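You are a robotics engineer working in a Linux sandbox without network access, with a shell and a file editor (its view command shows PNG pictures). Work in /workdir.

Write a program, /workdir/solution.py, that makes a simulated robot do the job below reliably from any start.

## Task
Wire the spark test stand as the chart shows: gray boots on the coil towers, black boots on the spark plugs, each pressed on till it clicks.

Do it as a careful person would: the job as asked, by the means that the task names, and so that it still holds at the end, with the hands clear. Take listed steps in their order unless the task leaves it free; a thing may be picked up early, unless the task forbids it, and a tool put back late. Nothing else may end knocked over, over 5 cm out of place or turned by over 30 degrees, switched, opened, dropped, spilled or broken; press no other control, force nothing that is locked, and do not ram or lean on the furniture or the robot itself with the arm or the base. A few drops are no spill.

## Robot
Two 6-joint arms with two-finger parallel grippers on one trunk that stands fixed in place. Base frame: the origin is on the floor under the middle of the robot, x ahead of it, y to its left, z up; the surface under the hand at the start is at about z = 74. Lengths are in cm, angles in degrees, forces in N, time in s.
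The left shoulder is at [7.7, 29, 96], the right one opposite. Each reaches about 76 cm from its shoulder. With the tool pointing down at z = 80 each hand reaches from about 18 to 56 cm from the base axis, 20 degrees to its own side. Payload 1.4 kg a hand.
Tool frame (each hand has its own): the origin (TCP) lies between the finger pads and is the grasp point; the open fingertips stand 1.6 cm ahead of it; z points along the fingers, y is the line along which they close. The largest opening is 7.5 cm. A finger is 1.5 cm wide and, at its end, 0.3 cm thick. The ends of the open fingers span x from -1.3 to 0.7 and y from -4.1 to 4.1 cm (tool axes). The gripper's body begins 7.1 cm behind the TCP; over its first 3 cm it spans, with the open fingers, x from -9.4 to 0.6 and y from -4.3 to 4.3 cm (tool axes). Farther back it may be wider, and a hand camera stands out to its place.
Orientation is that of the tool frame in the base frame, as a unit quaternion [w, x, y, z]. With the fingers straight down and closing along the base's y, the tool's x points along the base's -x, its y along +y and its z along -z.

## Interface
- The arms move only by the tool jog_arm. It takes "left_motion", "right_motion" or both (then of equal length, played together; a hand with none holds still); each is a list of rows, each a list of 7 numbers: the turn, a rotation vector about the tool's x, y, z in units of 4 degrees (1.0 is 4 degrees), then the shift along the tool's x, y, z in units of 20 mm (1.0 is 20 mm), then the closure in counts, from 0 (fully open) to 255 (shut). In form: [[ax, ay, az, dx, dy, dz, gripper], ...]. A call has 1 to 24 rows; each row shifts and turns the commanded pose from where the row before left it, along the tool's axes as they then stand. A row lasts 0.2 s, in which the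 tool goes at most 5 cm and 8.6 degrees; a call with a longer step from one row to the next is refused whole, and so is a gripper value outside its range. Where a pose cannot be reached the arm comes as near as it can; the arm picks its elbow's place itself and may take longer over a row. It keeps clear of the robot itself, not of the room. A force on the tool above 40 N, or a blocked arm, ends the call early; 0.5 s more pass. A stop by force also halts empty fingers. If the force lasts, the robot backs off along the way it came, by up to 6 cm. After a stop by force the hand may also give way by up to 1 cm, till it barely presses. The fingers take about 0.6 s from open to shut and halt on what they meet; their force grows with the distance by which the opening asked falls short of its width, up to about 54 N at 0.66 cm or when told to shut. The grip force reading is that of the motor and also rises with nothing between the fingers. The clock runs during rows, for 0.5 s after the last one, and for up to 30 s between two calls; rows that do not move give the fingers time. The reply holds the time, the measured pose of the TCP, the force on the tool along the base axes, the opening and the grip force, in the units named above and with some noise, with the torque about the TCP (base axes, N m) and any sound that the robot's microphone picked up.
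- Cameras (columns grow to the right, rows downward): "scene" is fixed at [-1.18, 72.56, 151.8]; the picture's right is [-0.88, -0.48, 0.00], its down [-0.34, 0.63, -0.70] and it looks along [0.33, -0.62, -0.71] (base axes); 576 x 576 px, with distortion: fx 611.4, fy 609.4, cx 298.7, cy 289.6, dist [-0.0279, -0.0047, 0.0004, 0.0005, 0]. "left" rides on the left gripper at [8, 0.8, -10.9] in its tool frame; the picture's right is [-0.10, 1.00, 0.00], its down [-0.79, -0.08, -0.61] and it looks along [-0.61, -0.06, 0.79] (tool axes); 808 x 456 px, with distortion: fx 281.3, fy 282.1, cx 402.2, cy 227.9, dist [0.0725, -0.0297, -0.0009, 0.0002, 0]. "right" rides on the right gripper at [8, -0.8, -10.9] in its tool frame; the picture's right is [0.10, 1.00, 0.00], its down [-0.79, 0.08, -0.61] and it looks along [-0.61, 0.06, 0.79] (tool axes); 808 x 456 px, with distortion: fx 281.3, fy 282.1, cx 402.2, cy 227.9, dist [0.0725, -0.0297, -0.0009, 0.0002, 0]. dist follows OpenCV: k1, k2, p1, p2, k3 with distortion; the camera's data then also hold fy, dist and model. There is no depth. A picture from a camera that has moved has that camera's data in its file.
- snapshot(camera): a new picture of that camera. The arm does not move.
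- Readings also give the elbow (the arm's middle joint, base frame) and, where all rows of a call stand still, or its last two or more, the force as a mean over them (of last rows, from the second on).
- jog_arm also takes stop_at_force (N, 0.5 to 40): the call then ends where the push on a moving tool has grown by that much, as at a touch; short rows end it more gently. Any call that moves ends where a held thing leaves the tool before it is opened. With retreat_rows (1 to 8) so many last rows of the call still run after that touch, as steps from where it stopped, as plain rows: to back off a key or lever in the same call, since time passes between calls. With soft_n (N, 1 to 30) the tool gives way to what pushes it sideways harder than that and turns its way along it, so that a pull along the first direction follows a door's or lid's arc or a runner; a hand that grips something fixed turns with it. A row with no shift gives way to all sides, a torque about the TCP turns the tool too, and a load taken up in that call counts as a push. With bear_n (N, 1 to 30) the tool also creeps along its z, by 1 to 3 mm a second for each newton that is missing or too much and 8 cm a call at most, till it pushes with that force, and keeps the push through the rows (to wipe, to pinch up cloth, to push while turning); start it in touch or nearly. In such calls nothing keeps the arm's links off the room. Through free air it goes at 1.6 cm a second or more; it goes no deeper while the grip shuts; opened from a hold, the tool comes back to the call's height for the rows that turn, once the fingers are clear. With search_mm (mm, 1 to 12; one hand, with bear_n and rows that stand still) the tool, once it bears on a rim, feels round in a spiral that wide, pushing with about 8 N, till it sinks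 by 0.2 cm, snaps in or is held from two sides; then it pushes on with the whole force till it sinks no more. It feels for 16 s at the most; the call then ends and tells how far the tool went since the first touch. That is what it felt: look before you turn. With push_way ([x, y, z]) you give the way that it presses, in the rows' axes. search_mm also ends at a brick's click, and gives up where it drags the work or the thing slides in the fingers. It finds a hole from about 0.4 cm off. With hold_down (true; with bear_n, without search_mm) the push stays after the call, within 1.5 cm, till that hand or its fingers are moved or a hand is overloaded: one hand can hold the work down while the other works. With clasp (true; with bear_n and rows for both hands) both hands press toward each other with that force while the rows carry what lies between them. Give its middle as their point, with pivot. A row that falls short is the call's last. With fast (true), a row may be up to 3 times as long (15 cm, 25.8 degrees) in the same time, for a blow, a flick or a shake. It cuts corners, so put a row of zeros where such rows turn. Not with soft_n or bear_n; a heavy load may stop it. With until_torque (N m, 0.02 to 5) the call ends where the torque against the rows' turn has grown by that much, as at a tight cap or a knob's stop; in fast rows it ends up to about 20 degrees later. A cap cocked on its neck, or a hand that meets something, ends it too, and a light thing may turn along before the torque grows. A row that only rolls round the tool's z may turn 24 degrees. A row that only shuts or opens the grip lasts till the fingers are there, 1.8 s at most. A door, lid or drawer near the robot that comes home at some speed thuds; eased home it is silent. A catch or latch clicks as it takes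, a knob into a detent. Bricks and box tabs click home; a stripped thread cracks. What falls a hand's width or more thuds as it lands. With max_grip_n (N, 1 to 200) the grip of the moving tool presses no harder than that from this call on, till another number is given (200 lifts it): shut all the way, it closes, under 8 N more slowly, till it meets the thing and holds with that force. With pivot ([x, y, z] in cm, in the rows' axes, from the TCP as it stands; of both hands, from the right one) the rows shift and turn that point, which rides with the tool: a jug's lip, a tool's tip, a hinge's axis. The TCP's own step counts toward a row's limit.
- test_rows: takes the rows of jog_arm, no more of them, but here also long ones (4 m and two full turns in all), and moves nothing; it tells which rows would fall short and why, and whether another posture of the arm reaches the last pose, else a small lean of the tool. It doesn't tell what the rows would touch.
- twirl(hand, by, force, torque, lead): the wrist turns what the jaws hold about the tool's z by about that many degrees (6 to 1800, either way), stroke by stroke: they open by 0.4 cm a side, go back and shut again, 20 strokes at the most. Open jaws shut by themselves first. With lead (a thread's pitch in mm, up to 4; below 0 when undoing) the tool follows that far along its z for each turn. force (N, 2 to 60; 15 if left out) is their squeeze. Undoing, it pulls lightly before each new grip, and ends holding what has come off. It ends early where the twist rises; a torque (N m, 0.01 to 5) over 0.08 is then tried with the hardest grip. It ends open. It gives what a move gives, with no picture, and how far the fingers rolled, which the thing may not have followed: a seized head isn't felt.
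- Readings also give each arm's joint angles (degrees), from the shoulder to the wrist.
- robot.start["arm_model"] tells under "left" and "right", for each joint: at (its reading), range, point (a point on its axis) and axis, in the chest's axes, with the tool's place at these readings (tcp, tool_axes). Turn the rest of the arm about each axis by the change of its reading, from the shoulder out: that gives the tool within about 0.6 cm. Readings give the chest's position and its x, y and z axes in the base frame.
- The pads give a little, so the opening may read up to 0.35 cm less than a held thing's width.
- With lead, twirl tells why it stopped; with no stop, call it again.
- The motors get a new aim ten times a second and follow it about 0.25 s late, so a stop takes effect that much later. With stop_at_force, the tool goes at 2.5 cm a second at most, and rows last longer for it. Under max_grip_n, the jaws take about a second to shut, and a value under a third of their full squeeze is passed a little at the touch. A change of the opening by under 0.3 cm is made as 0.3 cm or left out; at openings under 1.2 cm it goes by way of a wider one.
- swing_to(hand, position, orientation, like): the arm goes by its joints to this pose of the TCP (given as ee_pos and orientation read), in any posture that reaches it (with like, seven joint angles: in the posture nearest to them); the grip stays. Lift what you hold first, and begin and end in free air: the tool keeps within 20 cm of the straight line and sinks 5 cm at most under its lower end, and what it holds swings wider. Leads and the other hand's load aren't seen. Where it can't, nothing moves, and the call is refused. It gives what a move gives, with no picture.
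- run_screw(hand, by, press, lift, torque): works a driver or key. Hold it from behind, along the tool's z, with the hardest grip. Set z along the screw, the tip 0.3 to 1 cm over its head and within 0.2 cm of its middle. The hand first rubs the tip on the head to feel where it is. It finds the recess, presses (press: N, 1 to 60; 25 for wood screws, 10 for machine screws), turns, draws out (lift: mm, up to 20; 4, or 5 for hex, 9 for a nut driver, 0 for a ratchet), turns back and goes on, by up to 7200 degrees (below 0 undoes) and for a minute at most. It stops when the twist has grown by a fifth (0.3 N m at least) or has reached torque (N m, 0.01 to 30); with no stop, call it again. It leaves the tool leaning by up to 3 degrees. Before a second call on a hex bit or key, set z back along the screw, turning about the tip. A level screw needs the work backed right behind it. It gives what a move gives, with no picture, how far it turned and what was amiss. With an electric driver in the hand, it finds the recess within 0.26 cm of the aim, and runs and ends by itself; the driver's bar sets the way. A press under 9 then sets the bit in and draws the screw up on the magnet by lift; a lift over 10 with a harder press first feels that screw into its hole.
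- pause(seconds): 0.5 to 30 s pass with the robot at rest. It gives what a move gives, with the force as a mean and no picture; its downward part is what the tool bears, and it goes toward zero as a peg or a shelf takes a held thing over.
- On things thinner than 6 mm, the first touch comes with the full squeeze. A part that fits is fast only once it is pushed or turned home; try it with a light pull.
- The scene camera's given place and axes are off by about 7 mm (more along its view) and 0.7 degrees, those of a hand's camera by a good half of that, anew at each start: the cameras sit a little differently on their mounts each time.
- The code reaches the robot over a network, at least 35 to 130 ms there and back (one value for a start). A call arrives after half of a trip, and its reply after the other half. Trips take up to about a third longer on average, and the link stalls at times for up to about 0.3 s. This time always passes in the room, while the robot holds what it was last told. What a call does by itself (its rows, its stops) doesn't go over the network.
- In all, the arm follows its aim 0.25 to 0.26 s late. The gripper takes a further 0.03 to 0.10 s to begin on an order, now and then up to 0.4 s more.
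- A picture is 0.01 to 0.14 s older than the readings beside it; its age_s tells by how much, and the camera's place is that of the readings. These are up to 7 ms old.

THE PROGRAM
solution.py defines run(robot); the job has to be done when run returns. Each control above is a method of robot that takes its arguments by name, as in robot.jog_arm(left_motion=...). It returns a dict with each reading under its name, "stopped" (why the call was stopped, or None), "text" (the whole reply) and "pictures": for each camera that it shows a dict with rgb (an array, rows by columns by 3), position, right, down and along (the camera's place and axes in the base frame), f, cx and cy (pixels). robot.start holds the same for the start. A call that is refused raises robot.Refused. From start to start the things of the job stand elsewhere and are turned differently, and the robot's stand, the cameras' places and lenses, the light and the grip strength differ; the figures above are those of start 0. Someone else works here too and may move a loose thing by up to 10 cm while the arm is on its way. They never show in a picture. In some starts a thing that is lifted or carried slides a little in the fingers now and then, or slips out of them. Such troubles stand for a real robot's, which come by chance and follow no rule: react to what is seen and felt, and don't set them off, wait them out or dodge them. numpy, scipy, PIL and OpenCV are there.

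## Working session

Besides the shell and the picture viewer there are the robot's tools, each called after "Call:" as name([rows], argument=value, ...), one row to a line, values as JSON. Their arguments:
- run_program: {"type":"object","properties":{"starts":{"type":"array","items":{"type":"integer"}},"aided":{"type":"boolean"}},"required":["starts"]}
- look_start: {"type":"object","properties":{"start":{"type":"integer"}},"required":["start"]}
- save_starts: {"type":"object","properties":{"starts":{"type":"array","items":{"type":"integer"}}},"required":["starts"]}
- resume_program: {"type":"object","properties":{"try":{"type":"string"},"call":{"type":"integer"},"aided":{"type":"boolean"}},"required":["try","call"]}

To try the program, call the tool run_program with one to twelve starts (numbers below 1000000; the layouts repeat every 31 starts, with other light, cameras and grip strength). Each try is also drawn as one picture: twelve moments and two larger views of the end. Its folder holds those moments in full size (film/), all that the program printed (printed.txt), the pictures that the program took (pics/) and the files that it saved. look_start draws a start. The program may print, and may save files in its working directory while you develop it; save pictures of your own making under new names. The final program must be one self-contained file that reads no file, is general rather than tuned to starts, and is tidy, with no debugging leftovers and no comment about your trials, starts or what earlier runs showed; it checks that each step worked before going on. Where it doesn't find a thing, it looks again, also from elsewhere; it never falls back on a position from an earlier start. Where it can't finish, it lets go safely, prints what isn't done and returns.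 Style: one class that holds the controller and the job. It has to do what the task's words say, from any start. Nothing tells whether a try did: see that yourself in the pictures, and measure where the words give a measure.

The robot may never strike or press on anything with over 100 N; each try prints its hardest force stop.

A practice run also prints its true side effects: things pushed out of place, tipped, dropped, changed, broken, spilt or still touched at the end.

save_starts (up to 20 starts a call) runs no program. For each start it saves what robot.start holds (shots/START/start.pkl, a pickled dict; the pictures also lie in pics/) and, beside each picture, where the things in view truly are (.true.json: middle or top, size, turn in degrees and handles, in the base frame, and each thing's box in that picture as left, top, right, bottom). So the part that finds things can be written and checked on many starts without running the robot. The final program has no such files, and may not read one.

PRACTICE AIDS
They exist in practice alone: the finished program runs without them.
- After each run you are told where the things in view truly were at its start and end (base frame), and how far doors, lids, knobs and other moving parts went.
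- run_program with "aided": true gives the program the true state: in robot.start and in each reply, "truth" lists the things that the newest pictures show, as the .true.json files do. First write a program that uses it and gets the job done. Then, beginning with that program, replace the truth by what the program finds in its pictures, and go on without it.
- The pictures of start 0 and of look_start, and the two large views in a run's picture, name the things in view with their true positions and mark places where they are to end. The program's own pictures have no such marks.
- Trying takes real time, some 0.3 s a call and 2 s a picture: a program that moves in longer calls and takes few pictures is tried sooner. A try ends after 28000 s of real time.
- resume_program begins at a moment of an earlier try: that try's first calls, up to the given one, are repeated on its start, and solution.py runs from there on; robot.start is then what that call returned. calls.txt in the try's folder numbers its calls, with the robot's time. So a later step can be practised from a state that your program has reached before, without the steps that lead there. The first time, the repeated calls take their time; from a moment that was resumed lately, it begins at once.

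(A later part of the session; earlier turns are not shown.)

```bash
cd /workdir && sed -n 420,700p src/j_job.py; cat dev/wrap.py; cat dev/xd.py
```

```text
                    raise RuntimeError("the hand can't get at the boot")
            if height is not None:
                rolled = levelled(boot) @ plan.roll
                self.reach(off_table(lifted(rolled @ plan.grip, rolled, height), self.gap(), 0.15), stop_at_force=TOUCH)
        self.grip(boot)
        self.follow([self.joints_at(lifted(self.tool(), rolled, 4))])
        self.spurned.pop()

    def pinch(self, lead, plan):
        """Take a lead by its cable and lift that a little."""
        if plan.cost > BLOCKED:
            raise RuntimeError("the hand can't get at the lead")
        self.spurned.append(plan.cable[2])
        self.open_to(OPENING["cable"])
        self.travel(frame(origin=4 * Z) @ plan.pose)
        view, shifts = self.look(), np.outer(np.arange(-1.5, 1.51, 0.1), unit(plan.pose[:3, 1] * [1, 1, 0]))
        misfit = np.nan_to_num(off_cable(view, plan.cable + shifts[:, None]), nan=0.5) @ [0.1, 0.25, 0.3, 0.25, 0.1]
        best = (misfit + 0.1 * (shifts ** 2).sum(axis=1)).argmin()
        if misfit[best] > 0.4:
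            raise RuntimeError("the cable isn't where it was seen")
        goal = frame(origin=shifts[best]) @ plan.pose
        self.reach(frame(origin=0.8 * Z) @ goal, 0.2)
        self.drive([self.joints_at(frame(origin=-0.5 * Z) @ goal) + self.trim[self.hand]], stop_at_force=TOUCH / 2)
        self.open_to(0)
        if not 0.12 < self.gap() < 0.85:
            raise RuntimeError("the fingers missed the cable")
        self.held, self.trail = carried(inverse(self.tool()), next(iter(lead.boots.values()))), [self.joints()]
        self.follow([self.joints_at(frame(origin=2.5 * Z) @ self.tool())])
        self.spurned.pop()

    def tow(self, lead, plan):
        """Drag a lead along the table by its cable, to where its gray boot is easier to take."""
        self.pinch(lead, plan)
        tool, lie = self.tool(), levelled(lead.boots["gray"]) if "gray" in lead.boots else lie_of(lead)
        options = np.array(list(itertools.product(range(-18, 13, 2), range(-20, 21, 2), np.radians([0, 15, -15, 30, -30]))))
        options = options[np.hypot(options[:, 0], options[:, 1]) > 5]
        shifts = options * [1, 1, 0]
        moves = np.array([frame(about(2, part * options[:, 2]), tool[:3, 3] + part * shifts) @ frame(origin=-tool[:3, 3])
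                          for part in (0.3, 0.65, 1)])
        outlines = lead.points[::4] @ np.swapaxes(moves[..., :3, :3], -1, -2) + moves[..., None, :3, 3]
        balls, retaken = self.obstacles(), moves[-1] @ lie @ frame(attitude(0, 15), [2.3, 0, 1])
        cost = (self.strain(self.hand, moves[1:] @ tool, 0.6, balls, 1.5).sum(axis=0)
                + np.minimum(self.strain(self.hand, retaken, 3.2, balls, 2.5), 4)
                + self.crowding(outlines, []).mean(axis=0) + self.crowding(outlines[-1], self.lying)
                + (1 + unit(shifts) @ lie[:3, 0]) + 0.02 * np.linalg.norm(shifts, axis=1) + 0.2 * abs(options[:, 2]))
        way = moves[:, cost.argmin()] @ tool
        self.follow([self.joints_at(pose) for pose in (*way, frame(origin=-1.5 * Z) @ way[-1])])
        self.release()

    def pull_off(self, source, post):
        """Take the boot off a post."""
        plan = self.approach(boot_on(source, self.depths[source]), source, post)
        self.reach(levelled(self.see_on(source)) @ plan.roll @ plan.grip)
        self.grip(self.see_on(source))
        if self.slide(source, boot_on(source, 0).pose @ plan.roll, -0.7, 38) > 0:
            self.held = None
            raise RuntimeError("the boot wouldn't come off")
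        self.forget(source)
        self.trail = [self.joints()]

    def check_held(self):
        """Look, and see how the boot lies in the fingers now."""
        view = self.look()
        view.pose = self.mount[self.hand]
        seen = self.gap() > 0.7 and fit_held(view, self.held, self.gap())
        if not seen:
            raise RuntimeError("the boot has slipped")
        self.held = seen

    def grip_now(self):
        return inverse(levelled(self.held) @ frame(about(0, np.pi)))

    def mouth(self, post):
        """Where the held boot's mouth is from a post's tip."""
        return apply(self.tool(), along(self.held, length_of(self.held.kind))) - tip_of(post)

    def slide(self, post, rolled, depth, most):
        """Push or pull the held boot along a post to a depth, with a force that grows while it sticks."""
        hand, force, at = self.hand, 1.0, self.mouth(post)[0]
        way = np.sign(depth - at)
        self.clicked = False
        while way * (depth - at) > 0 and force < (most if at > 0.45 or way < 0 else 9) and not (self.clicked and way > 0):
            goal = frame(origin=(at + 0.35 * way) * X) @ rolled @ self.grip_now()
            target = self.joints_at(goal)
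            point = apply(stand_pose(self.errors), tip_of(post))
            push = yielding(hand, target, point, way * force * stand_pose(self.errors)[:3, 0])
            if not self.drive([target + self.trim[hand] + push]):
                break
            gained = way * (self.mouth(post)[0] - at)
            at += way * gained
            force = max(force + (max(1.6, 0.2 * force) if gained < 0.2 else min(4 * (0.4 - gained), 0.8)), 0)
            level = frame(origin=(way * gained - 0.35 * way) * X) @ goal
            self.trim[hand] = np.clip(self.trim[hand] + 0.4 * (self.joints_at(level) - self.joints()),
                                      -TRIM_LIMIT, TRIM_LIMIT)
        self.drive([self.joints()])
        return self.mouth(post)[0]

    def way_in(self, post):
        """Tool poses that bring a hanging lead down before a tower, slewed so that it passes the robot's platform."""
        side, room, y = side_of(post), self.errors[12] - PLATFORM[1, 0], tip_of(post)[1]
        slew, y = np.arccos(min((room - 6.5) / 16.5, 1)), y + side * np.interp(room, [15, 18], [12, 4])
        return [boot_pose([-6, *place], -side * angle) @ self.grip_now() for angle, *place in (
            (max(slew, 1.0), 26 * side, HANGING), (slew, y, HANGING), (slew, y, 9))]

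    def lay_down(self, side, roll=0.0):
        """Lay the held lead on a free spot; rolled far enough, it comes to lie on its other side."""
        spots = np.array(list(itertools.product(range(-7, 18, 2), side * np.arange(22, 39, 4), -side * np.radians([90, 70, 110, 45]))))
        poses, grip = boot_pose(np.c_[spots[:, :2], np.full(len(spots), 3 if roll else 1.6)], spots[:, 2]), self.grip_now()
        outline = np.array([(x, y * side, 0, 1) for x in range(-16, 6, 2) for y in (-2, 1.5, 5)])
        low = poses @ frame(about(0, roll)) @ grip
        high = frame(origin=(HANGING - 3 - grip[2, 3] / 2) * Z + (11 if roll else 2) * side * poses[:, :3, 1]) @ low
        retaken = poses @ frame(attitude(0, 15), [2, 0, 1])
        strain = sum(self.strain(self.hand, ends, 3.2, self.obstacles(), 1.0) for ends in (low, high, retaken))
        best = (strain + self.crowding(outline @ np.swapaxes(poses, 1, 2), self.lying)
                + 0.01 * np.hypot(spots[:, 0] + 3, abs(spots[:, 1]) - 26)).argmin()
        self.travel(high[best], HANGING - 2)
        self.follow([self.joints_at(pose) for pose in (frame(origin=-7 * Z) @ high[best], low[best])])
        self.release()

    def release(self):
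        """Open the fingers and draw the hand back."""
        self.held = None
        self.open_to(3.2)
        self.reach(self.tool() @ frame(origin=-2.5 * Z), 1)
        self.reach(frame(origin=3 * Z) @ self.tool(), 1)

    def line_up(self, post, rolled, shift):
        """Bring the held boot's mouth just before a post's tip, so much above it; returns whether it is there."""
        self.reach(frame(origin=-STAND_OFF * X) @ rolled @ self.grip_now(), 0.3, 2)
        for _ in range(3):
            self.reach(frame(origin=-0.6 * X) @ rolled @ self.grip_now(), 0.1, 4)
            self.check_held()
            miss = np.linalg.norm(self.mouth(post)[1:] - [0, shift])
            if miss < 0.17:
                break
        return miss < 0.35

    def put(self, post, home):
        """Carry the held boot to a post and press it on: till it clicks, or only so far that it hangs there."""
        kind = self.held.kind
        roll = ROLLS[self.post_strain(self.hand, post, self.grip_now()[None]).argmin()]
        rolled = boot_on(post, 0).pose @ roll
        before = frame(origin=-STAND_OFF * X) @ rolled @ self.grip_now()
        if kind == "black":
            self.travel(lifted(before, rolled, 3))
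        else:
            self.travel(before, 0)
        self.check_held()
        for shift in (0, 0.2, -0.2, 0.4, -0.4):
            shifted = frame(origin=shift * Z) @ rolled
            if not self.line_up(post, shifted, shift):
                self.trim[self.hand] *= 0
                continue
            reached = self.slide(post, shifted, 3.2 if home else HUNG[kind], 38 if home else 17)
            if self.clicked or (not home and reached > 0.8):
                self.depths[post] = SEATED[kind] if self.clicked else reached
                break
            self.slide(post, shifted, -0.5, 25)
        else:
            raise RuntimeError("the boot wouldn't go on")
        self.held = None
        self.open_to(OPENING[kind])
        self.reach(lifted(self.tool(), rolled, 5), 1)

    # ---- the job

    def fetch(self, post):
        """Bring a loose lead before a tower. One that lies awkwardly or upside down is first laid down anew."""
        side = side_of(post)
        for patience in (4, 3, 2, 1, 0):
            lead = self.find_lead(post)
            upside_down = patience > 1 and "gray" in lead.boots and wing_of(lead) != side
            if not upside_down and self.bother(lead, post) < AWKWARD + 2 * (patience < 2):
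                self.pick_up(lead.boots["gray"], post)
                first, *rest = self.way_in(post)
                self.travel(first, HANGING)
                return self.follow([self.joints_at(pose) for pose in rest])
            pinch = self.plan_pinch(lead)
            if self.bother(lead, None) > pinch.cost + (AWKWARD if upside_down else 0.4):
                self.tow(lead, pinch)
            else:
                self.pick_up(lead.boots["gray"], None, -0.35 * side * upside_down)
                self.lay_down(side, 1.3 * side * upside_down)
        raise RuntimeError("no lead could be laid ready")

    def move(self, lead, post):
        """Bring one of a lead's boots to a post."""
        kind, source = kind_of(post), self.places.get((lead, kind_of(post)))
        if source:
            self.pull_off(source, post)
        elif kind == "black":
            self.pick_up(self.find_black(lead), post)
        elif (lead, "black") in self.places:
            raise RuntimeError("the gray boot has come off")
        else:
            self.fetch(post)
        try:
            self.put(post, post in (lead, WIRING[lead]))
        except RuntimeError:
            if source and self.gap() > 0.7:
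                self.put(source, False)
                self.places[lead, kind] = source
            raise
        self.places[lead, kind] = post
        self.see_on(post)

    def take_off(self, lead):
        """Lay a lead that is on the stand by one boot only back on the table."""
        posts = [post for (name, _), post in self.places.items() if name == lead]
        if len(posts) == 1:
            self.pull_off(posts[0], None)
            self.follow([self.joints_at(pose) for pose in self.way_in(posts[0])[::-1]])
            self.lay_down(side_of(lead))

    def let_go(self):
        """Put what the hand holds back where it came from, and lift the hand clear."""
        if self.held and self.gap() > 0.12:
            self.drive([joints + self.trim[self.hand] for joints in self.trail[::-1]], 2.5)
        self.release()

    def attempt(self, tries, step, *arguments):
        """Try a step so many times at most; returns whether it worked."""
        for _ in range(tries):
            try:
                step(*arguments)
                return True
            except (RuntimeError, self.robot.Refused) as trouble:
                self.note(f"{step.__name__} {' to '.join(arguments)}: {trouble}")
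                self.let_go()
        return False

    def wire(self, lead, posts):
        """Take a lead's boots to these posts in turn. A fresh lead that gives trouble is begun again."""
        done = 0
        for _ in range(3):
            while done < len(posts) and self.attempt(2, self.move, lead, posts[done]):
                done += 1
            if done == len(posts):
                return
            if done == 1 and posts[0] in TOWERS and self.attempt(2, self.take_off, lead):
                done = 0
        raise RuntimeError(f"lead {lead} couldn't be put on {posts[done]}")

    def inspect(self):
        """Look along the stand; returns how deep each boot is on its post, where that could be seen."""
        best = {}
        for y in (-12, -6, 0, 6, 12):
            self.use("left" if self.errors[13] + y > 0 else "right")
            self.travel(self.viewpoint([1, y, 6], 0, 21), 17)
            view = self.look()
            for post in self.depths:
                if abs(tip_of(post)[1] - y) < 9:
                    boot = fit_boot(view, boot_on(post, SEATED[kind_of(post)]))
                    best[post] = max(best.get(post, (-9,)), (boot.merit, *(along(boot, length_of(boot.kind)) - tip_of(post))))
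        return best

    def note(self, text):
        print(text)

    def work(self):
        while self.todo:
            self.wire(self.todo[0][0], self.todo[0][2:])
            del self.todo[0]
        self.inspect()
        self.park()

    def run(self):
        self.calibrate_hands()
        self.todo = (NEAR_MOVES if self.errors[12] < 33.5 else MOVES).split()
        self.work()


def run(robot):
    SparkStandWirer(robot).run()


# ================= development wrapper
import pickle, time, os, traceback
np.set_printoptions(precision=2, suppress=True, linewidth=220, legacy='1.25')
DEG = np.repeat([57.3, 1], 3)
def W(*a):
    with open('log.txt', 'a') as f: print(*a, file=f)
class Counting:
    def __init__(s, r): s.r = r; s.n = 0; s.start = r.start; s.Refused = r.Refused; s.pic = None
    def jog_arm(s, **k):
        s.n += 1; r = s.r.jog_arm(**k)
        x = [l for l in r['text'].split('\n') if not l.startswith(('t:', 'left_', 'right_', 'chest')) and 'joints allow' not in l and not l.startswith('stops so far')]
        if x or r['stopped']: W('      !! call', s.n, r['stopped'], x)
        return r
    def swing_to(s, **k):
        s.n += 1; W('      !! swing', s.n); return s.r.swing_to(**k)
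    def snapshot(s, **k):
        s.n += 1; r = s.r.snapshot(**k); s.pic = r['pictures'][k['camera']]; s.truth = r.get('truth'); return r
def bdesc(b):
    a = b.pose[:3, 0]
    return f"{b.kind[0]}{along(b, length_of(b.kind) / 2)} yaw{np.degrees(np.arctan2(a[1], a[0])):.0f} up{np.degrees(np.arcsin(a[2])):.0f} m{getattr(b, 'merit', 0):.2f}"
def pdesc(T):
    R = T[:3, :3] @ DOWN; e = Rotation.from_matrix(R).as_euler('ZXY', degrees=True)
    return f"{T[:3, 3]} y{e[0]:.0f} l{e[1]:.0f} p{-e[2]:.0f}"
FITS = []
_fit = fit_boot
def fit_boot(view, boot):
    f = _fit(view, boot); FITS.append((view.pose, boot, f)); return f
class Dev(SparkStandWirer):
    shot = 0; pending = None; quiet = False; op = -1
    def flush(s):
        if s.pending:
            d = s.pending; d['fits'] = FITS[-3:] if len(FITS) <= 3 else []; d['loose'] = s.loose if len(FITS) > 3 else []
            pickle.dump(d, open(f"v{d['n']:03d}.pkl", 'wb'))
        FITS.clear(); s.pending = None
    def look(s, view=None, gap=None, place=True):
        s.flush(); before = s.tool(); t = time.time()
        v = super().look(view, gap, place); s.shot += 1; v.share = getattr(v, 'share', -1)
        p = dict(s.robot.pic); p['rgb'] = cv2.imencode('.jpg', p['rgb'], [1, 97])[1]
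        s.pending = dict(n=s.shot, pic=p, pose=v.pose.copy(), hand=s.hand, mount=s.mount[s.hand], gap=s.gap(), depths=dict(s.depths), held=s.held, expected=before @ s.mount[s.hand], truth=getattr(s.robot, "truth", None), errors=s.errors.copy(), share=v.share)
        W(f"    look {s.shot} c{s.robot.n} {s.hand[0]} share {v.share:.2f} at {pdesc(s.tool())} corr {(s.tool() - before)[:3, 3]} {np.degrees(turn_of(s.tool()[:3, :3] @ before[:3, :3].T))} gap {s.gap()} cpu {time.time() - t:.1f}")
        return v
    def drive(s, stops, *a, **k):
        ok = super().drive(stops, *a, **k); s.drives = getattr(s, 'drives', 0) + 1
        if s.quiet is not False:
            h = s.hand; R = s.tool()[:3, :3] @ s.held.pose[:3, 0]
            W(f"      c{s.robot.n} mouth {s.mouth(s.quiet)} ax {np.degrees(R[1:])} F {s.reply[h + '_force']} lag {(s.aim[h] - s.reading(h))[:3, 3]} gap {s.gap()}")
        elif getattr(s, 'goal', None) is not None: s.tr.append(str((s.tool() - s.goal)[:3, 3]))
        return ok
    def reach(s, goal, *a, **k):
        s.goal, s.tr = goal, []; r = super().reach(goal, *a, **k); s.goal = None
        W(f"    reach c{s.robot.n} {pdesc(goal)} {' '.join(s.tr)} F {s.reply[s.hand + '_force']}"); return r
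    def travel(s, goal, *a, **k):
        super().travel(goal, *a, **k); W(f"    travel c{s.robot.n} t{s.reply['t']:.0f} {s.hand[0]} {pdesc(goal)} err {(s.tool() - goal)[:3, 3]} q {np.degrees(s.joints()).round()}")
    def slide(s, post, rolled, depth, most):
        W('    slide', post, round(depth, 2)); s.quiet = post
        try: return super().slide(post, rolled, depth, most)
        finally: s.quiet = False
    def plan(s, boot, *a, **k):
        t = time.time(); p = super().plan(boot, *a, **k)
        W(f"    plan {bdesc(boot)} -> {p.hand} cost {p.cost:.2f} grip {pdesc(p.roll @ p.grip)} cpu {time.time() - t:.1f}"); return p
    def survey(s, *a):
        t = time.time(); v = super().survey(*a); W('    loose', '; '.join(map(bdesc, s.loose))); s.views = v; return v
    def find_lead(s, post):
        l = super().find_lead(post); s.flush()
        pickle.dump(dict(best=l, lying=s.lying, loose=s.loose, shots=list(range(s.shot - len(s.views) + 1, s.shot + 1))), open(f'leads{s.shot:03d}.pkl', 'wb')); s.views = None
        W(f"    # LEAD look {s.shot} {bdesc(l.boots.get('gray') or l.boots['black'])} wing {'gray' in l.boots and wing_of(l)} ends {len(l.boots)} others {len(s.lying)}"); return l
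    def find_black(s, lead):
        b = super().find_black(lead); s.views = None; W(f"    # BLACK look {s.shot} {bdesc(b)}"); return b
    def lay_down(s, *a):
        W('    # LAY', a); super().lay_down(*a)
    def plan_pinch(s, lead):
        p = super().plan_pinch(lead); W(f"    # PINCHPLAN cost {p.cost:.2f} {pdesc(p.pose)}"); return p
    def pinch(s, lead, plan):
        W(f"    # PINCH look {s.shot + 1}"); return super().pinch(lead, plan)
    def inspect(s):
        s.flush(); s.op += 1; W(f'== op {s.op} inspect look {s.shot + 1}')
        b = super().inspect(); W('    # INSPECT', ' '.join(f"{k}:{v[0]:.2f}/{v[1]:.2f}" for k, v in sorted(b.items()))); return b
    def follow(s, stops):
        try: super().follow(stops)
        finally:
            if s.held: W(f"    follow c{s.robot.n} {pdesc(s.tool())} F {s.reply[s.hand + '_force']} gap {s.gap()}")
    def open_to(s, gap):
        if gap == 0 and FITS: W('    boot', bdesc(FITS[-1][2]), s.versus(FITS[-1][2]))
        super().open_to(gap)
        if gap == 0: W('    squeeze gap', s.gap(), s.reply[s.hand + '_gripper_force'])
    def see_on(s, post):
        try: return super().see_on(post)
        finally: W('    seen', post, bdesc(FITS[-1][2]), 'mouth', along(FITS[-1][2], length_of(kind_of(post))) - tip_of(post))
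    def note(s, text):
        W('    # NOTE', f'c{s.robot.n} look {s.shot}', text); print(s.op, text); s.notes = getattr(s, 'notes', 0) + 1
        if s.notes >= 5: raise KeyboardInterrupt
    def versus(s, b):
        T = s.robot.truth
        if not T: return ''
        T = [t for t in (T['things'] if isinstance(T, dict) else T) if t['name'] == b.kind + ' boot']
        if not T: return ''
        b = carried(stand_pose(s.errors), b); c = along(b, length_of(b.kind) / 2); t = min(T, key=lambda t: np.linalg.norm(c - t['centre']))
        return f"| est-true {c - t['centre']} up {np.degrees(np.arcsin(b.pose[2, 0])):.1f} tilt {t.get('tilt')}"
    def check_held(s):
        old = s.held; super().check_held(); g = s.grip_now(); s.pending['held'] = s.held; s.pending['held0'] = old
        W(f"    held {'COVERED' if old is s.held else 'moved'} {np.linalg.norm(along(old, 4.5) - along(s.held, 4.5)):.2f} grip {pdesc(g)} mouth {apply(s.tool(), along(s.held, length_of(s.held.kind)))} {s.versus(carried(s.tool(), s.held))}")
    def wire(s, lead, posts):
        s.flush(); s.views = None
        pickle.dump({k: v for k, v in s.__dict__.items() if k not in ('robot', 'reply')} | dict(calls=s.robot.n), open(f'ck{s.op + 1:02d}.pkl', 'wb'))
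        super().wire(lead, posts)
    def move(s, lead, post):
        s.flush(); s.op += 1
        W(f"== op {s.op} {lead}->{post} c{s.robot.n} t{s.reply['t']:.0f} real {time.time() - s.t0:.0f}")
        if s.op >= STOP: raise KeyboardInterrupt
        super().move(lead, post)
def run(robot):
    r = Counting(robot)
    try:
        if RESUME:
            d = Dev.__new__(Dev); d.__dict__.update(pickle.load(open(RESUME, 'rb'))); d.robot, d.reply, r.n = r, robot.start, d.calls
            if 'left_ee_pos' not in d.reply: d.reply = robot.pause(seconds=0.5); r.n += 1
            d.t0 = time.time(); d.work()
        else:
            d = Dev(r); d.t0 = time.time(); d.run()
    except KeyboardInterrupt: pass
    except Exception:
        W(traceback.format_exc()); print(traceback.format_exc().split('\n')[-2])
    d.flush(); W('== end', d.reply['t'], time.time() - d.t0); print('op', getattr(d, 'op', None), 't', d.reply['t'], 'real', round(time.time() - d.t0), {k: round(float(v), 1) for k, v in d.depths.items()})
class Dev(Dev):
    def all_leads(s, side):
        s.use("left" if side > 0 else "right")
        views = s.survey([([x, y * side, 0], h * side, 28) for x, y, h in SIDE_VIEWS])
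        chart, match = find_chart(views)
        if match > .75: s.chart = chart_balls(chart)
        L = traced_leads(views, [b for b in s.loose if b.merit > 0.55]); s.flush()
        pickle.dump(dict(best=None, lying=L, loose=s.loose, shots=list(range(s.shot - 3, s.shot + 1))), open(f'leads{s.shot:03d}.pkl', 'wb'))
        return L
    def run(s):
        s.calibrate_hands()
        for side, post in ((1, 'B'), (-1, 'G')):
          for rnd in range(3):
            s.op += 1; W(f'== op {s.op} side {side} look {s.shot + 1}')
            L = s.all_leads(side)
            B = [s.bother(l, post) for l in L]; N = [s.bother(l, None) for l in L]; U = [max(beneath(l, o) for o in L) for l in L]; Wg = ['gray' in l.boots and wing_of(l) * side for l in L]
            for l, b, n, u, w in zip(L, B, N, U, Wg): W(f"    # lead {bdesc(l.boots.get('gray') or l.boots['black'])} bother {b:.1f} {n:.1f} under {u:.1f} wing {w} apex {l.points[25]}")
            if rnd == 2: break
            k = int(np.argmax([min(n, 4) * (n > 1) - 8 * (u > 0.2) + 2 * (w == -1) - n / 10 for n, u, w in zip(N, U, Wg)])); lead = L[k]; s.lying = [l for l in L if l is not lead]
            try:
                if N[k] < 1.2 + (Wg[k] == -1):
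                    sd = -Wg[k] * side; W('    # FLIP', k, sd)
                    if sd != side: break
                    s.pick_up(lead.boots['gray'], None, -.35 * sd); s.lay_down(side, 1.3 * sd)
                else:
                    W('    # TOW', k); s.tow(lead, s.plan_pinch(lead))
            except RuntimeError as e:
                s.note(str(e)); s.let_go()
```

```bash
cd /workdir && cat src/f_cables.py src/h_space.py
```

```text
# ------------------------------------------------------------------ cables

STEP, NODES = 0.8, 41
LYING = np.interp(np.arange(NODES), [0, 12, 28, 40], [0.95, 0.35, 0.35, 0.95])  # heights along a lead that lies flat
GIRTH = np.r_[1.0, 1, 1, 0.9, 0.7, [CABLE] * NODES, 0.7, 0.9, 1, 1, 1]  # radii along a lead, from mouth to mouth


def triangulated(boot, views):
    """A boot from one view, placed along its line of sight by the others."""
    sight = np.r_[0, 0, 0, unit(boot.eye - along(boot, 0.0)) @ boot.pose[:3, :3]]
    found, merits = copy(boot), [boot.merit]
    found.covariance = boot.covariance + 0.8 * np.outer(sight, sight)
    for view in views:
        hidden = flagged(view.hidden, project(view, along(found, np.array([-1.5, 0, 2])))).any()
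        if np.linalg.norm(view.pose[:3, 3] - boot.eye) > 4 and not hidden:
            again = fit_boot(view, loosened(found, 2, 0.15))
            merits.append(again.merit)
            if again.merit > 0.6:
                found = again
    found.merit = np.mean(sorted(merits)[-2:])
    return found


def off_cable(view, points):
    """From 0 for points on the middle of a cable in the picture to 1 for points clear of all red; NaN if unseen."""
    if not hasattr(view, "inset"):
        inside, outside = (cv2.distanceTransform(np.uint8(mask), cv2.DIST_L2, 5) for mask in (view.red, ~view.red))
        view.inset = cv2.GaussianBlur(inside - outside, (0, 0), 0.8)
    pixels, depth = project(view, points), (points - view.pose[:3, 3]) @ view.pose[:3, 2]
    miss = np.clip((CABLE - sample(view.inset, pixels) * depth / view.focal[0]) / 0.6, 0, 1)
    return np.where(flagged(view.hidden, pixels), np.nan, miss ** 1.5)


def trace(views, boot, others):
    """Points along a boot's cable and their misfit, by a beam search for a gently bent way to another boot."""
    random = np.random.default_rng(0)
    ends = np.array([along(other, 0.0) for other in others if other.kind != boot.kind] + [99 * Z])
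    paths = along(boot, 0.0) + random.normal(0, [0.1, 0.1, 0.25], (60, 1, 3))
    ways, costs = np.tile(-boot.pose[:3, 0], (60, 1)), np.zeros(60)
    for node in range(1, NODES):
        parent = np.repeat(np.arange(len(costs)), 5000 // len(costs))
        supple = 0.16 + 0.24 * np.exp(-((node - NODES / 2) / 5) ** 4)
        swerve = random.normal(0, [1.3, 1.3, 0.8], (len(parent), 3)) * random.uniform(0.1, 1.3, (len(parent), 1))
        way = unit(ways[parent] + supple * swerve)
        points = paths[parent, -1] + STEP * way
        misses = np.array([off_cable(view, points) for view in views])
        short = np.linalg.norm(points[:, None] - ends, axis=2).min(axis=1) - (NODES - node) * STEP
        cost = (costs[parent] + 0.12 * ((way - ways[parent]) ** 2 @ [1, 1, 2.5]) / supple ** 2
                + 2 * (np.nansum(misses, axis=0) + 0.3) / (np.isfinite(misses).sum(axis=0) + 0.5)
                + 0.03 * np.abs(points[:, 2] - LYING[node]) + 0.1 * np.clip(short, 0, 3) ** 2)
        order = np.argsort(cost)[:2500]
        cells = np.rint(np.c_[points * 2, way * 2.5])[order] @ 601.0 ** np.arange(6)[::-1]
        keep = order[np.sort(np.unique(cells, return_index=True)[1])[:250]]
        paths, ways, costs = np.concatenate([paths[parent[keep]], points[keep, None]], axis=1), way[keep], cost[keep]
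    return paths[0], costs[0]


def apart(first, second):
    """Distances, as seen from above, between two sets of points."""
    return np.linalg.norm(first[:, None, :2] - second[None, :, :2], axis=2)


def traced_leads(views, boots):
    """The leads that these boots belong to: each with its boots by kind, and points from mouth to mouth."""
    found, leads = [(*trace(views, boot, boots), boot) for boot in boots], []
    for cable, misfit, boot in sorted(found, key=lambda entry: entry[1] - 15 * entry[2].merit):
        if misfit > 45 or any((apart(cable, lead.points).min(axis=1) < 0.7).mean() > 0.6 for lead in leads):
            continue
        misses = [np.linalg.norm(along(other, 0.0) - cable[-1]) + 9 * (other.kind == boot.kind) for other in boots]
        ends = [boots[np.argmin(misses)]] * int(min(misses) < 3)
        stations = STEP * np.arange(1, 6)
        beyond = along(ends[0], stations) if ends else cable[-1] + np.outer(stations, unit(cable[-1] - cable[-4]) * [1, 1, 0])
        points = np.vstack([along(boot, stations[::-1]), cable, beyond])
        glow = [np.where(off_cable(view, points) < 0.3,
                         np.log(sample(cv2.dilate(view.tint, np.ones((3, 3))), project(view, points)) + 9), np.nan)
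                for view in views]
        leads.append(SimpleNamespace(boots={end.kind: end for end in ends + [boot]}, points=points, glow=np.array(glow)))
    return leads


def beneath(lead, other):
    """From 1 if a lead clearly lies under another to -1 if on top: it is lower there, and in the other's shadow."""
    distance = apart(lead.points, other.points)
    if lead is other or distance.min() > 0.75:
        return 0.0
    lower = (other.points[:, 2] - lead.points[:, 2:])[distance < 0.9].mean()
    darker = (other.glow[:, None] - lead.glow[:, :, None])[:, distance < 1.7]
    return np.tanh(lower / 0.8 + np.nansum(darker) / (np.isfinite(darker).sum() + 10) / 0.05)


def lie_of(lead):
    """A level frame between a lead's boots; its x points away from the bend."""
    middle = lead.points[[2, -3]].mean(axis=0)
    way = middle - lead.points[20:31].mean(axis=0)
    return boot_pose([*middle[:2], 1.0], np.arctan2(way[1], way[0]))


def wing_of(lead):
    """To which side of its gray boot's heading a lead bends: 1 to the left, -1 to the right."""
    pose = lead.boots["gray"].pose
    order = 1 if np.linalg.norm(lead.points[5] - pose[:3, 3]) < np.linalg.norm(lead.points[-6] - pose[:3, 3]) else -1
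    ways = np.diff(lead.points[::order][13:-13], axis=0)
    return 1 if np.cross(ways[:-1], ways[1:])[:, 2].sum() < 0 else -1


# --------------------------------------------------------------- clearance
# Obstacles are balls (x, y, z, radius) in the stand's frame.

HEIGHTS = np.array([-1.4, 0.0, 1.4, 3.3, 4.5, 5.2, 6.0, 10.2, 10.3])  # above the TCP
FRONTS = np.array([0.75, 2.0, 3.15, 4.85, 6.3, 8.1, 9.7, 9.8, 7.6])  # how far the hand reaches ahead there
THICKNESS = np.array([0.25, 0.5, 0.75, 1.55, 2.1, 2.4, 2.45, 2.45, 1.5])
CAMERA_BOX = np.array([8.85, 0.8, -12.0]) + np.array(list(itertools.product((-1.25, 1.25), repeat=3))) @ np.array(
    [[-0.79, -0.08, -0.61], [-0.1, 1.0, 0.0], [-0.61, -0.06, 0.79]])
PLATFORM = np.array([[-20.0, -42.0, 81.0], [16.0, 42.0, 86.0]])


def row_of_balls(start, end, radius):
    count = int(np.linalg.norm(np.subtract(end, start)) / 0.8) + 2
    return np.c_[np.linspace(start, end, count), np.full(count, radius)]


def stand_balls():
    rows = [((x, -15.4, z), (x, 15.4, z), 0.35) for x, z in ((2.77, 5.25), (2.77, 2.5), (6.37, 5.25))]
    rows += [((x, -16.5, z), (x, 16.5, z), 0.5) for x in (10.95, 11.95) for z in (9.3, 11.3)]
    rows += [((0.0, -19.2, 0.3), (0.0, 19.2, 0.3), 0.3)]
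    for side in (1, -1):
        rows += [((0, side * y, 0.3), (12.6, side * y, 0.3), 0.3) for y in (17.5, 19.2)]
        rows += [((2.77, side * 15.4, z), (6.37, side * 15.4, z), 0.35) for z in (2.5, 5.25)]
        rows += [((11.45, side * 15, 1), (11.45, side * 15, 8.8), 1.15)]
        rows += [((x, side * 18.1, 0.4), (x, side * 18.1, 0.5), 0.75) for x in (1.1, 11.3)]
    for y in COLUMNS:
        rows += [((0.55, y, TOWER_Z), (2, y, TOWER_Z), 0.62), ((6.2, y, PLUG_Z), (6.3, y, PLUG_Z), 0.3),
                 ((6.9, y, PLUG_Z), (8, y, PLUG_Z), 0.47), ((8.7, y, PLUG_Z), (10, y, PLUG_Z), 0.7)]
    return np.vstack([row_of_balls(*row) for row in rows])


def chart_balls(pose):
    face = on_chart(*np.meshgrid(np.linspace(-19.5, 19.5, 14), np.arange(1.5, 30, 3))) + [1.5, 0, -1]
    centres = apply(pose, np.vstack([face, list(itertools.product((5, 8, 11, 14), (-19.5, 19.5), [0]))]))
    return np.c_[centres, np.full(len(centres), 2.0)]


def boot_balls(boot, cable=3.0):
    """Balls that fill a boot and a piece of its cable."""
    stations = np.r_[np.arange(-cable, 0, 0.7), np.linspace(0.3, length_of(boot.kind) - 0.7, 6)]
    return np.c_[along(boot, stations), np.interp(stations, *PROFILE[boot.kind].T, left=CABLE)]


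def cable_balls(view, boot):
    """Balls for the cables that the view shows on the table around a boot."""
    spots = at_height(view, np.argwhere(view.red & ~view.hidden)[:, ::-1], CABLE)
    spots = np.unique(np.rint(3 * spots[np.linalg.norm(spots - along(boot, 2.5), axis=1) < 4]), axis=0) / 3
    return np.c_[spots[:, :2], np.tile([0.5, 0.12], (len(spots), 1))]


def ball_clearance(poses, gap, balls):
    """For each tool pose, about how far the hand stays from the nearest ball."""
    middle = poses[:, :3, 3].mean(axis=0)
    balls = balls[np.linalg.norm(balls[:, :3] - middle, axis=1) < 19 + np.abs(poses[:, :3, 3] - middle).max()]
    if not len(balls):
        return np.full(len(poses), 9.0)
    local = ((balls[None, :, :3] - poses[:, None, :3, 3]) @ poses[:, :3, :3]).astype(np.float32)
    back, aside, height = local[..., 0], np.abs(local[..., 1]), -local[..., 2]
    outer = np.maximum(gap / 2 + np.interp(height, HEIGHTS, THICKNESS), 4.3 * (height > 6.7) * (height < 10.3))
    hand = np.maximum.reduce([0.72 * (-back - np.interp(height, HEIGHTS, FRONTS)), back - FINGER_BACK, aside - outer,
                              HEIGHTS[0] - height, np.minimum(gap / 2 - aside, 6.7 - height)])
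    camera = np.maximum.reduce([np.abs(back - 5.3) - 5.3, aside - 2.2, np.abs(height - 12) - 2])
    return (np.minimum(hand, camera) - balls[:, 3]).min(axis=1)


def hand_corners(poses, hand, gap):
    """The hand's outermost corners at each tool pose, the camera's first."""
    corners = np.vstack([CAMERA_BOX * [1, HANDS[hand], 1], finger_corners(gap, 1).reshape(-1, 3),
                         finger_corners(gap, -1).reshape(-1, 3),
                         list(itertools.product((-9.8, 0.7), (-4.3, 4.3), (-7.1, -10.1))), [(4, 0, -10), (2, 0, -14), (-1, 0, -19)]])
    return corners @ np.swapaxes(poses[:, :3, :3], 1, 2) + poses[:, None, :3, 3]


def platform_clearance(corners):
    """For each set of corners in the base frame, its distance from the robot's own platform."""
    return np.maximum(PLATFORM[0] - corners, corners - PLATFORM[1]).max(axis=2).min(axis=1)


def shortfall(values, wanted):
    return np.maximum(1 - values / wanted, 0) ** 2


# ------------------------------------------------------------------- grips

OPENING = {"gray": 3.2, "black": 2.9, "cable": 2.1}
STATION = {"gray": 2.7, "black": 3.3}  # where the pads best hold a boot
SEATED = {"gray": 1.75, "black": 2.2}  # how deep a post goes into a boot that has clicked
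LEANS = np.radians([0, 7, -7, 14, -14, 22, -22, 32, -32])
ROLLS = frame(about(0, LEANS))


def grip_choices(kind, either_way):
    """Tool poses in a boot's frame, and how much each is disliked."""
    yaw, pitch, shift, depth = np.array(list(itertools.product(
        (0, 180)[:1 + either_way], (-10, -4, 1, 5, 9, 13, 17, 22, 27, 32, 38, 45),
        (-0.6, -0.3, 0, 0.3 if kind == "gray" else -0.9), (0.7, 1.0)))).T
    axes = attitude(yaw, pitch)
    pads = np.stack([np.full_like(depth, -0.2), 0 * depth, depth], axis=1)
    origins = (STATION[kind] + shift)[:, None] * X - (axes @ pads[:, :, None])[..., 0]
    return frame(axes, origins), yaw / 400 + 0.1 * ((pitch - 17) / 20) ** 2 + 0.4 * shift ** 2 + 1.2 * (depth - 0.7) ** 2


def pinch_choices(lead):
    """Tool poses that pinch a lead's cable near its bend, the points pinched, and how much each is disliked."""
    node, yaw, pitch, lean = np.array(list(itertools.product(
        range(11, 40), (0, 180), (0, 12, 24, 36), (0, 10, -10, 20, -20)))).T
    ways = unit(lead.points[node + 2] - lead.points[node - 2])
    axes = attitude(np.degrees(np.arctan2(ways[:, 1], ways[:, 0])) + yaw, pitch, lean)
    dislike = ((node - 25) / 16) ** 2 + (pitch / 70) ** 2 + (lean / 30) ** 2 + 2 * ways[:, 2] ** 4
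    return frame(axes, lead.points[node] - 0.3 * axes[..., 2]), node, dislike


def off_table(poses, gap, height):
    """Tool poses, each raised as far as it takes to keep the fingertips at a height."""
    tips = np.vstack([finger_corners(gap, side)[0] for side in (1, -1)])
    lowest = (poses[..., 2, :3] @ tips.T).min(axis=-1) + poses[..., 2, 3]
    return frame(origin=np.multiply.outer(np.maximum(height - lowest, 0), Z)) @ poses


def boot_pose(middle, heading):
    """The pose of a level boot, from where its middle is."""
    return frame(about(2, heading), middle) @ frame(origin=-2.1 * X)


def side_of(post):
    return 1 if tip_of(post)[1] > 0 else -1


def kind_of(post):
    return "gray" if post in TOWERS else "black"


def tip_of(post):
    if post in TOWERS:
        return np.array([0, COLUMNS[TOWERS.index(post)], TOWER_Z])
    return np.array([PLUG_X, COLUMNS[PLUGS.index(post)], PLUG_Z])


def boot_on(post, depth, spread=(3, 2, 0.3, 0.1, 0.15)):
    return boot_at(kind_of(post), tip_of(post) + (depth - length_of(kind_of(post))) * X, X, spread)


def levelled(boot):
    """A boot's pose, rolled so that its y is level."""
    return frame(np.column_stack([boot.pose[:3, 0], *across(boot.pose[:3, 0])]), boot.pose[:3, 3])


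def lifted(poses, lean_axes, height):
    return frame(poses[..., :3, :3], poses[..., :3, 3] + height * lean_axes[..., :3, 2])


def gripped(boot):
    """A boot in the tool's frame, as the fingers centre it between them."""
    return boot_at(boot.kind, boot.pose[:3, 3] * [1, 0, 1], unit(boot.pose[:3, 0] * [1, 0, 1]), np.ones(5))
```

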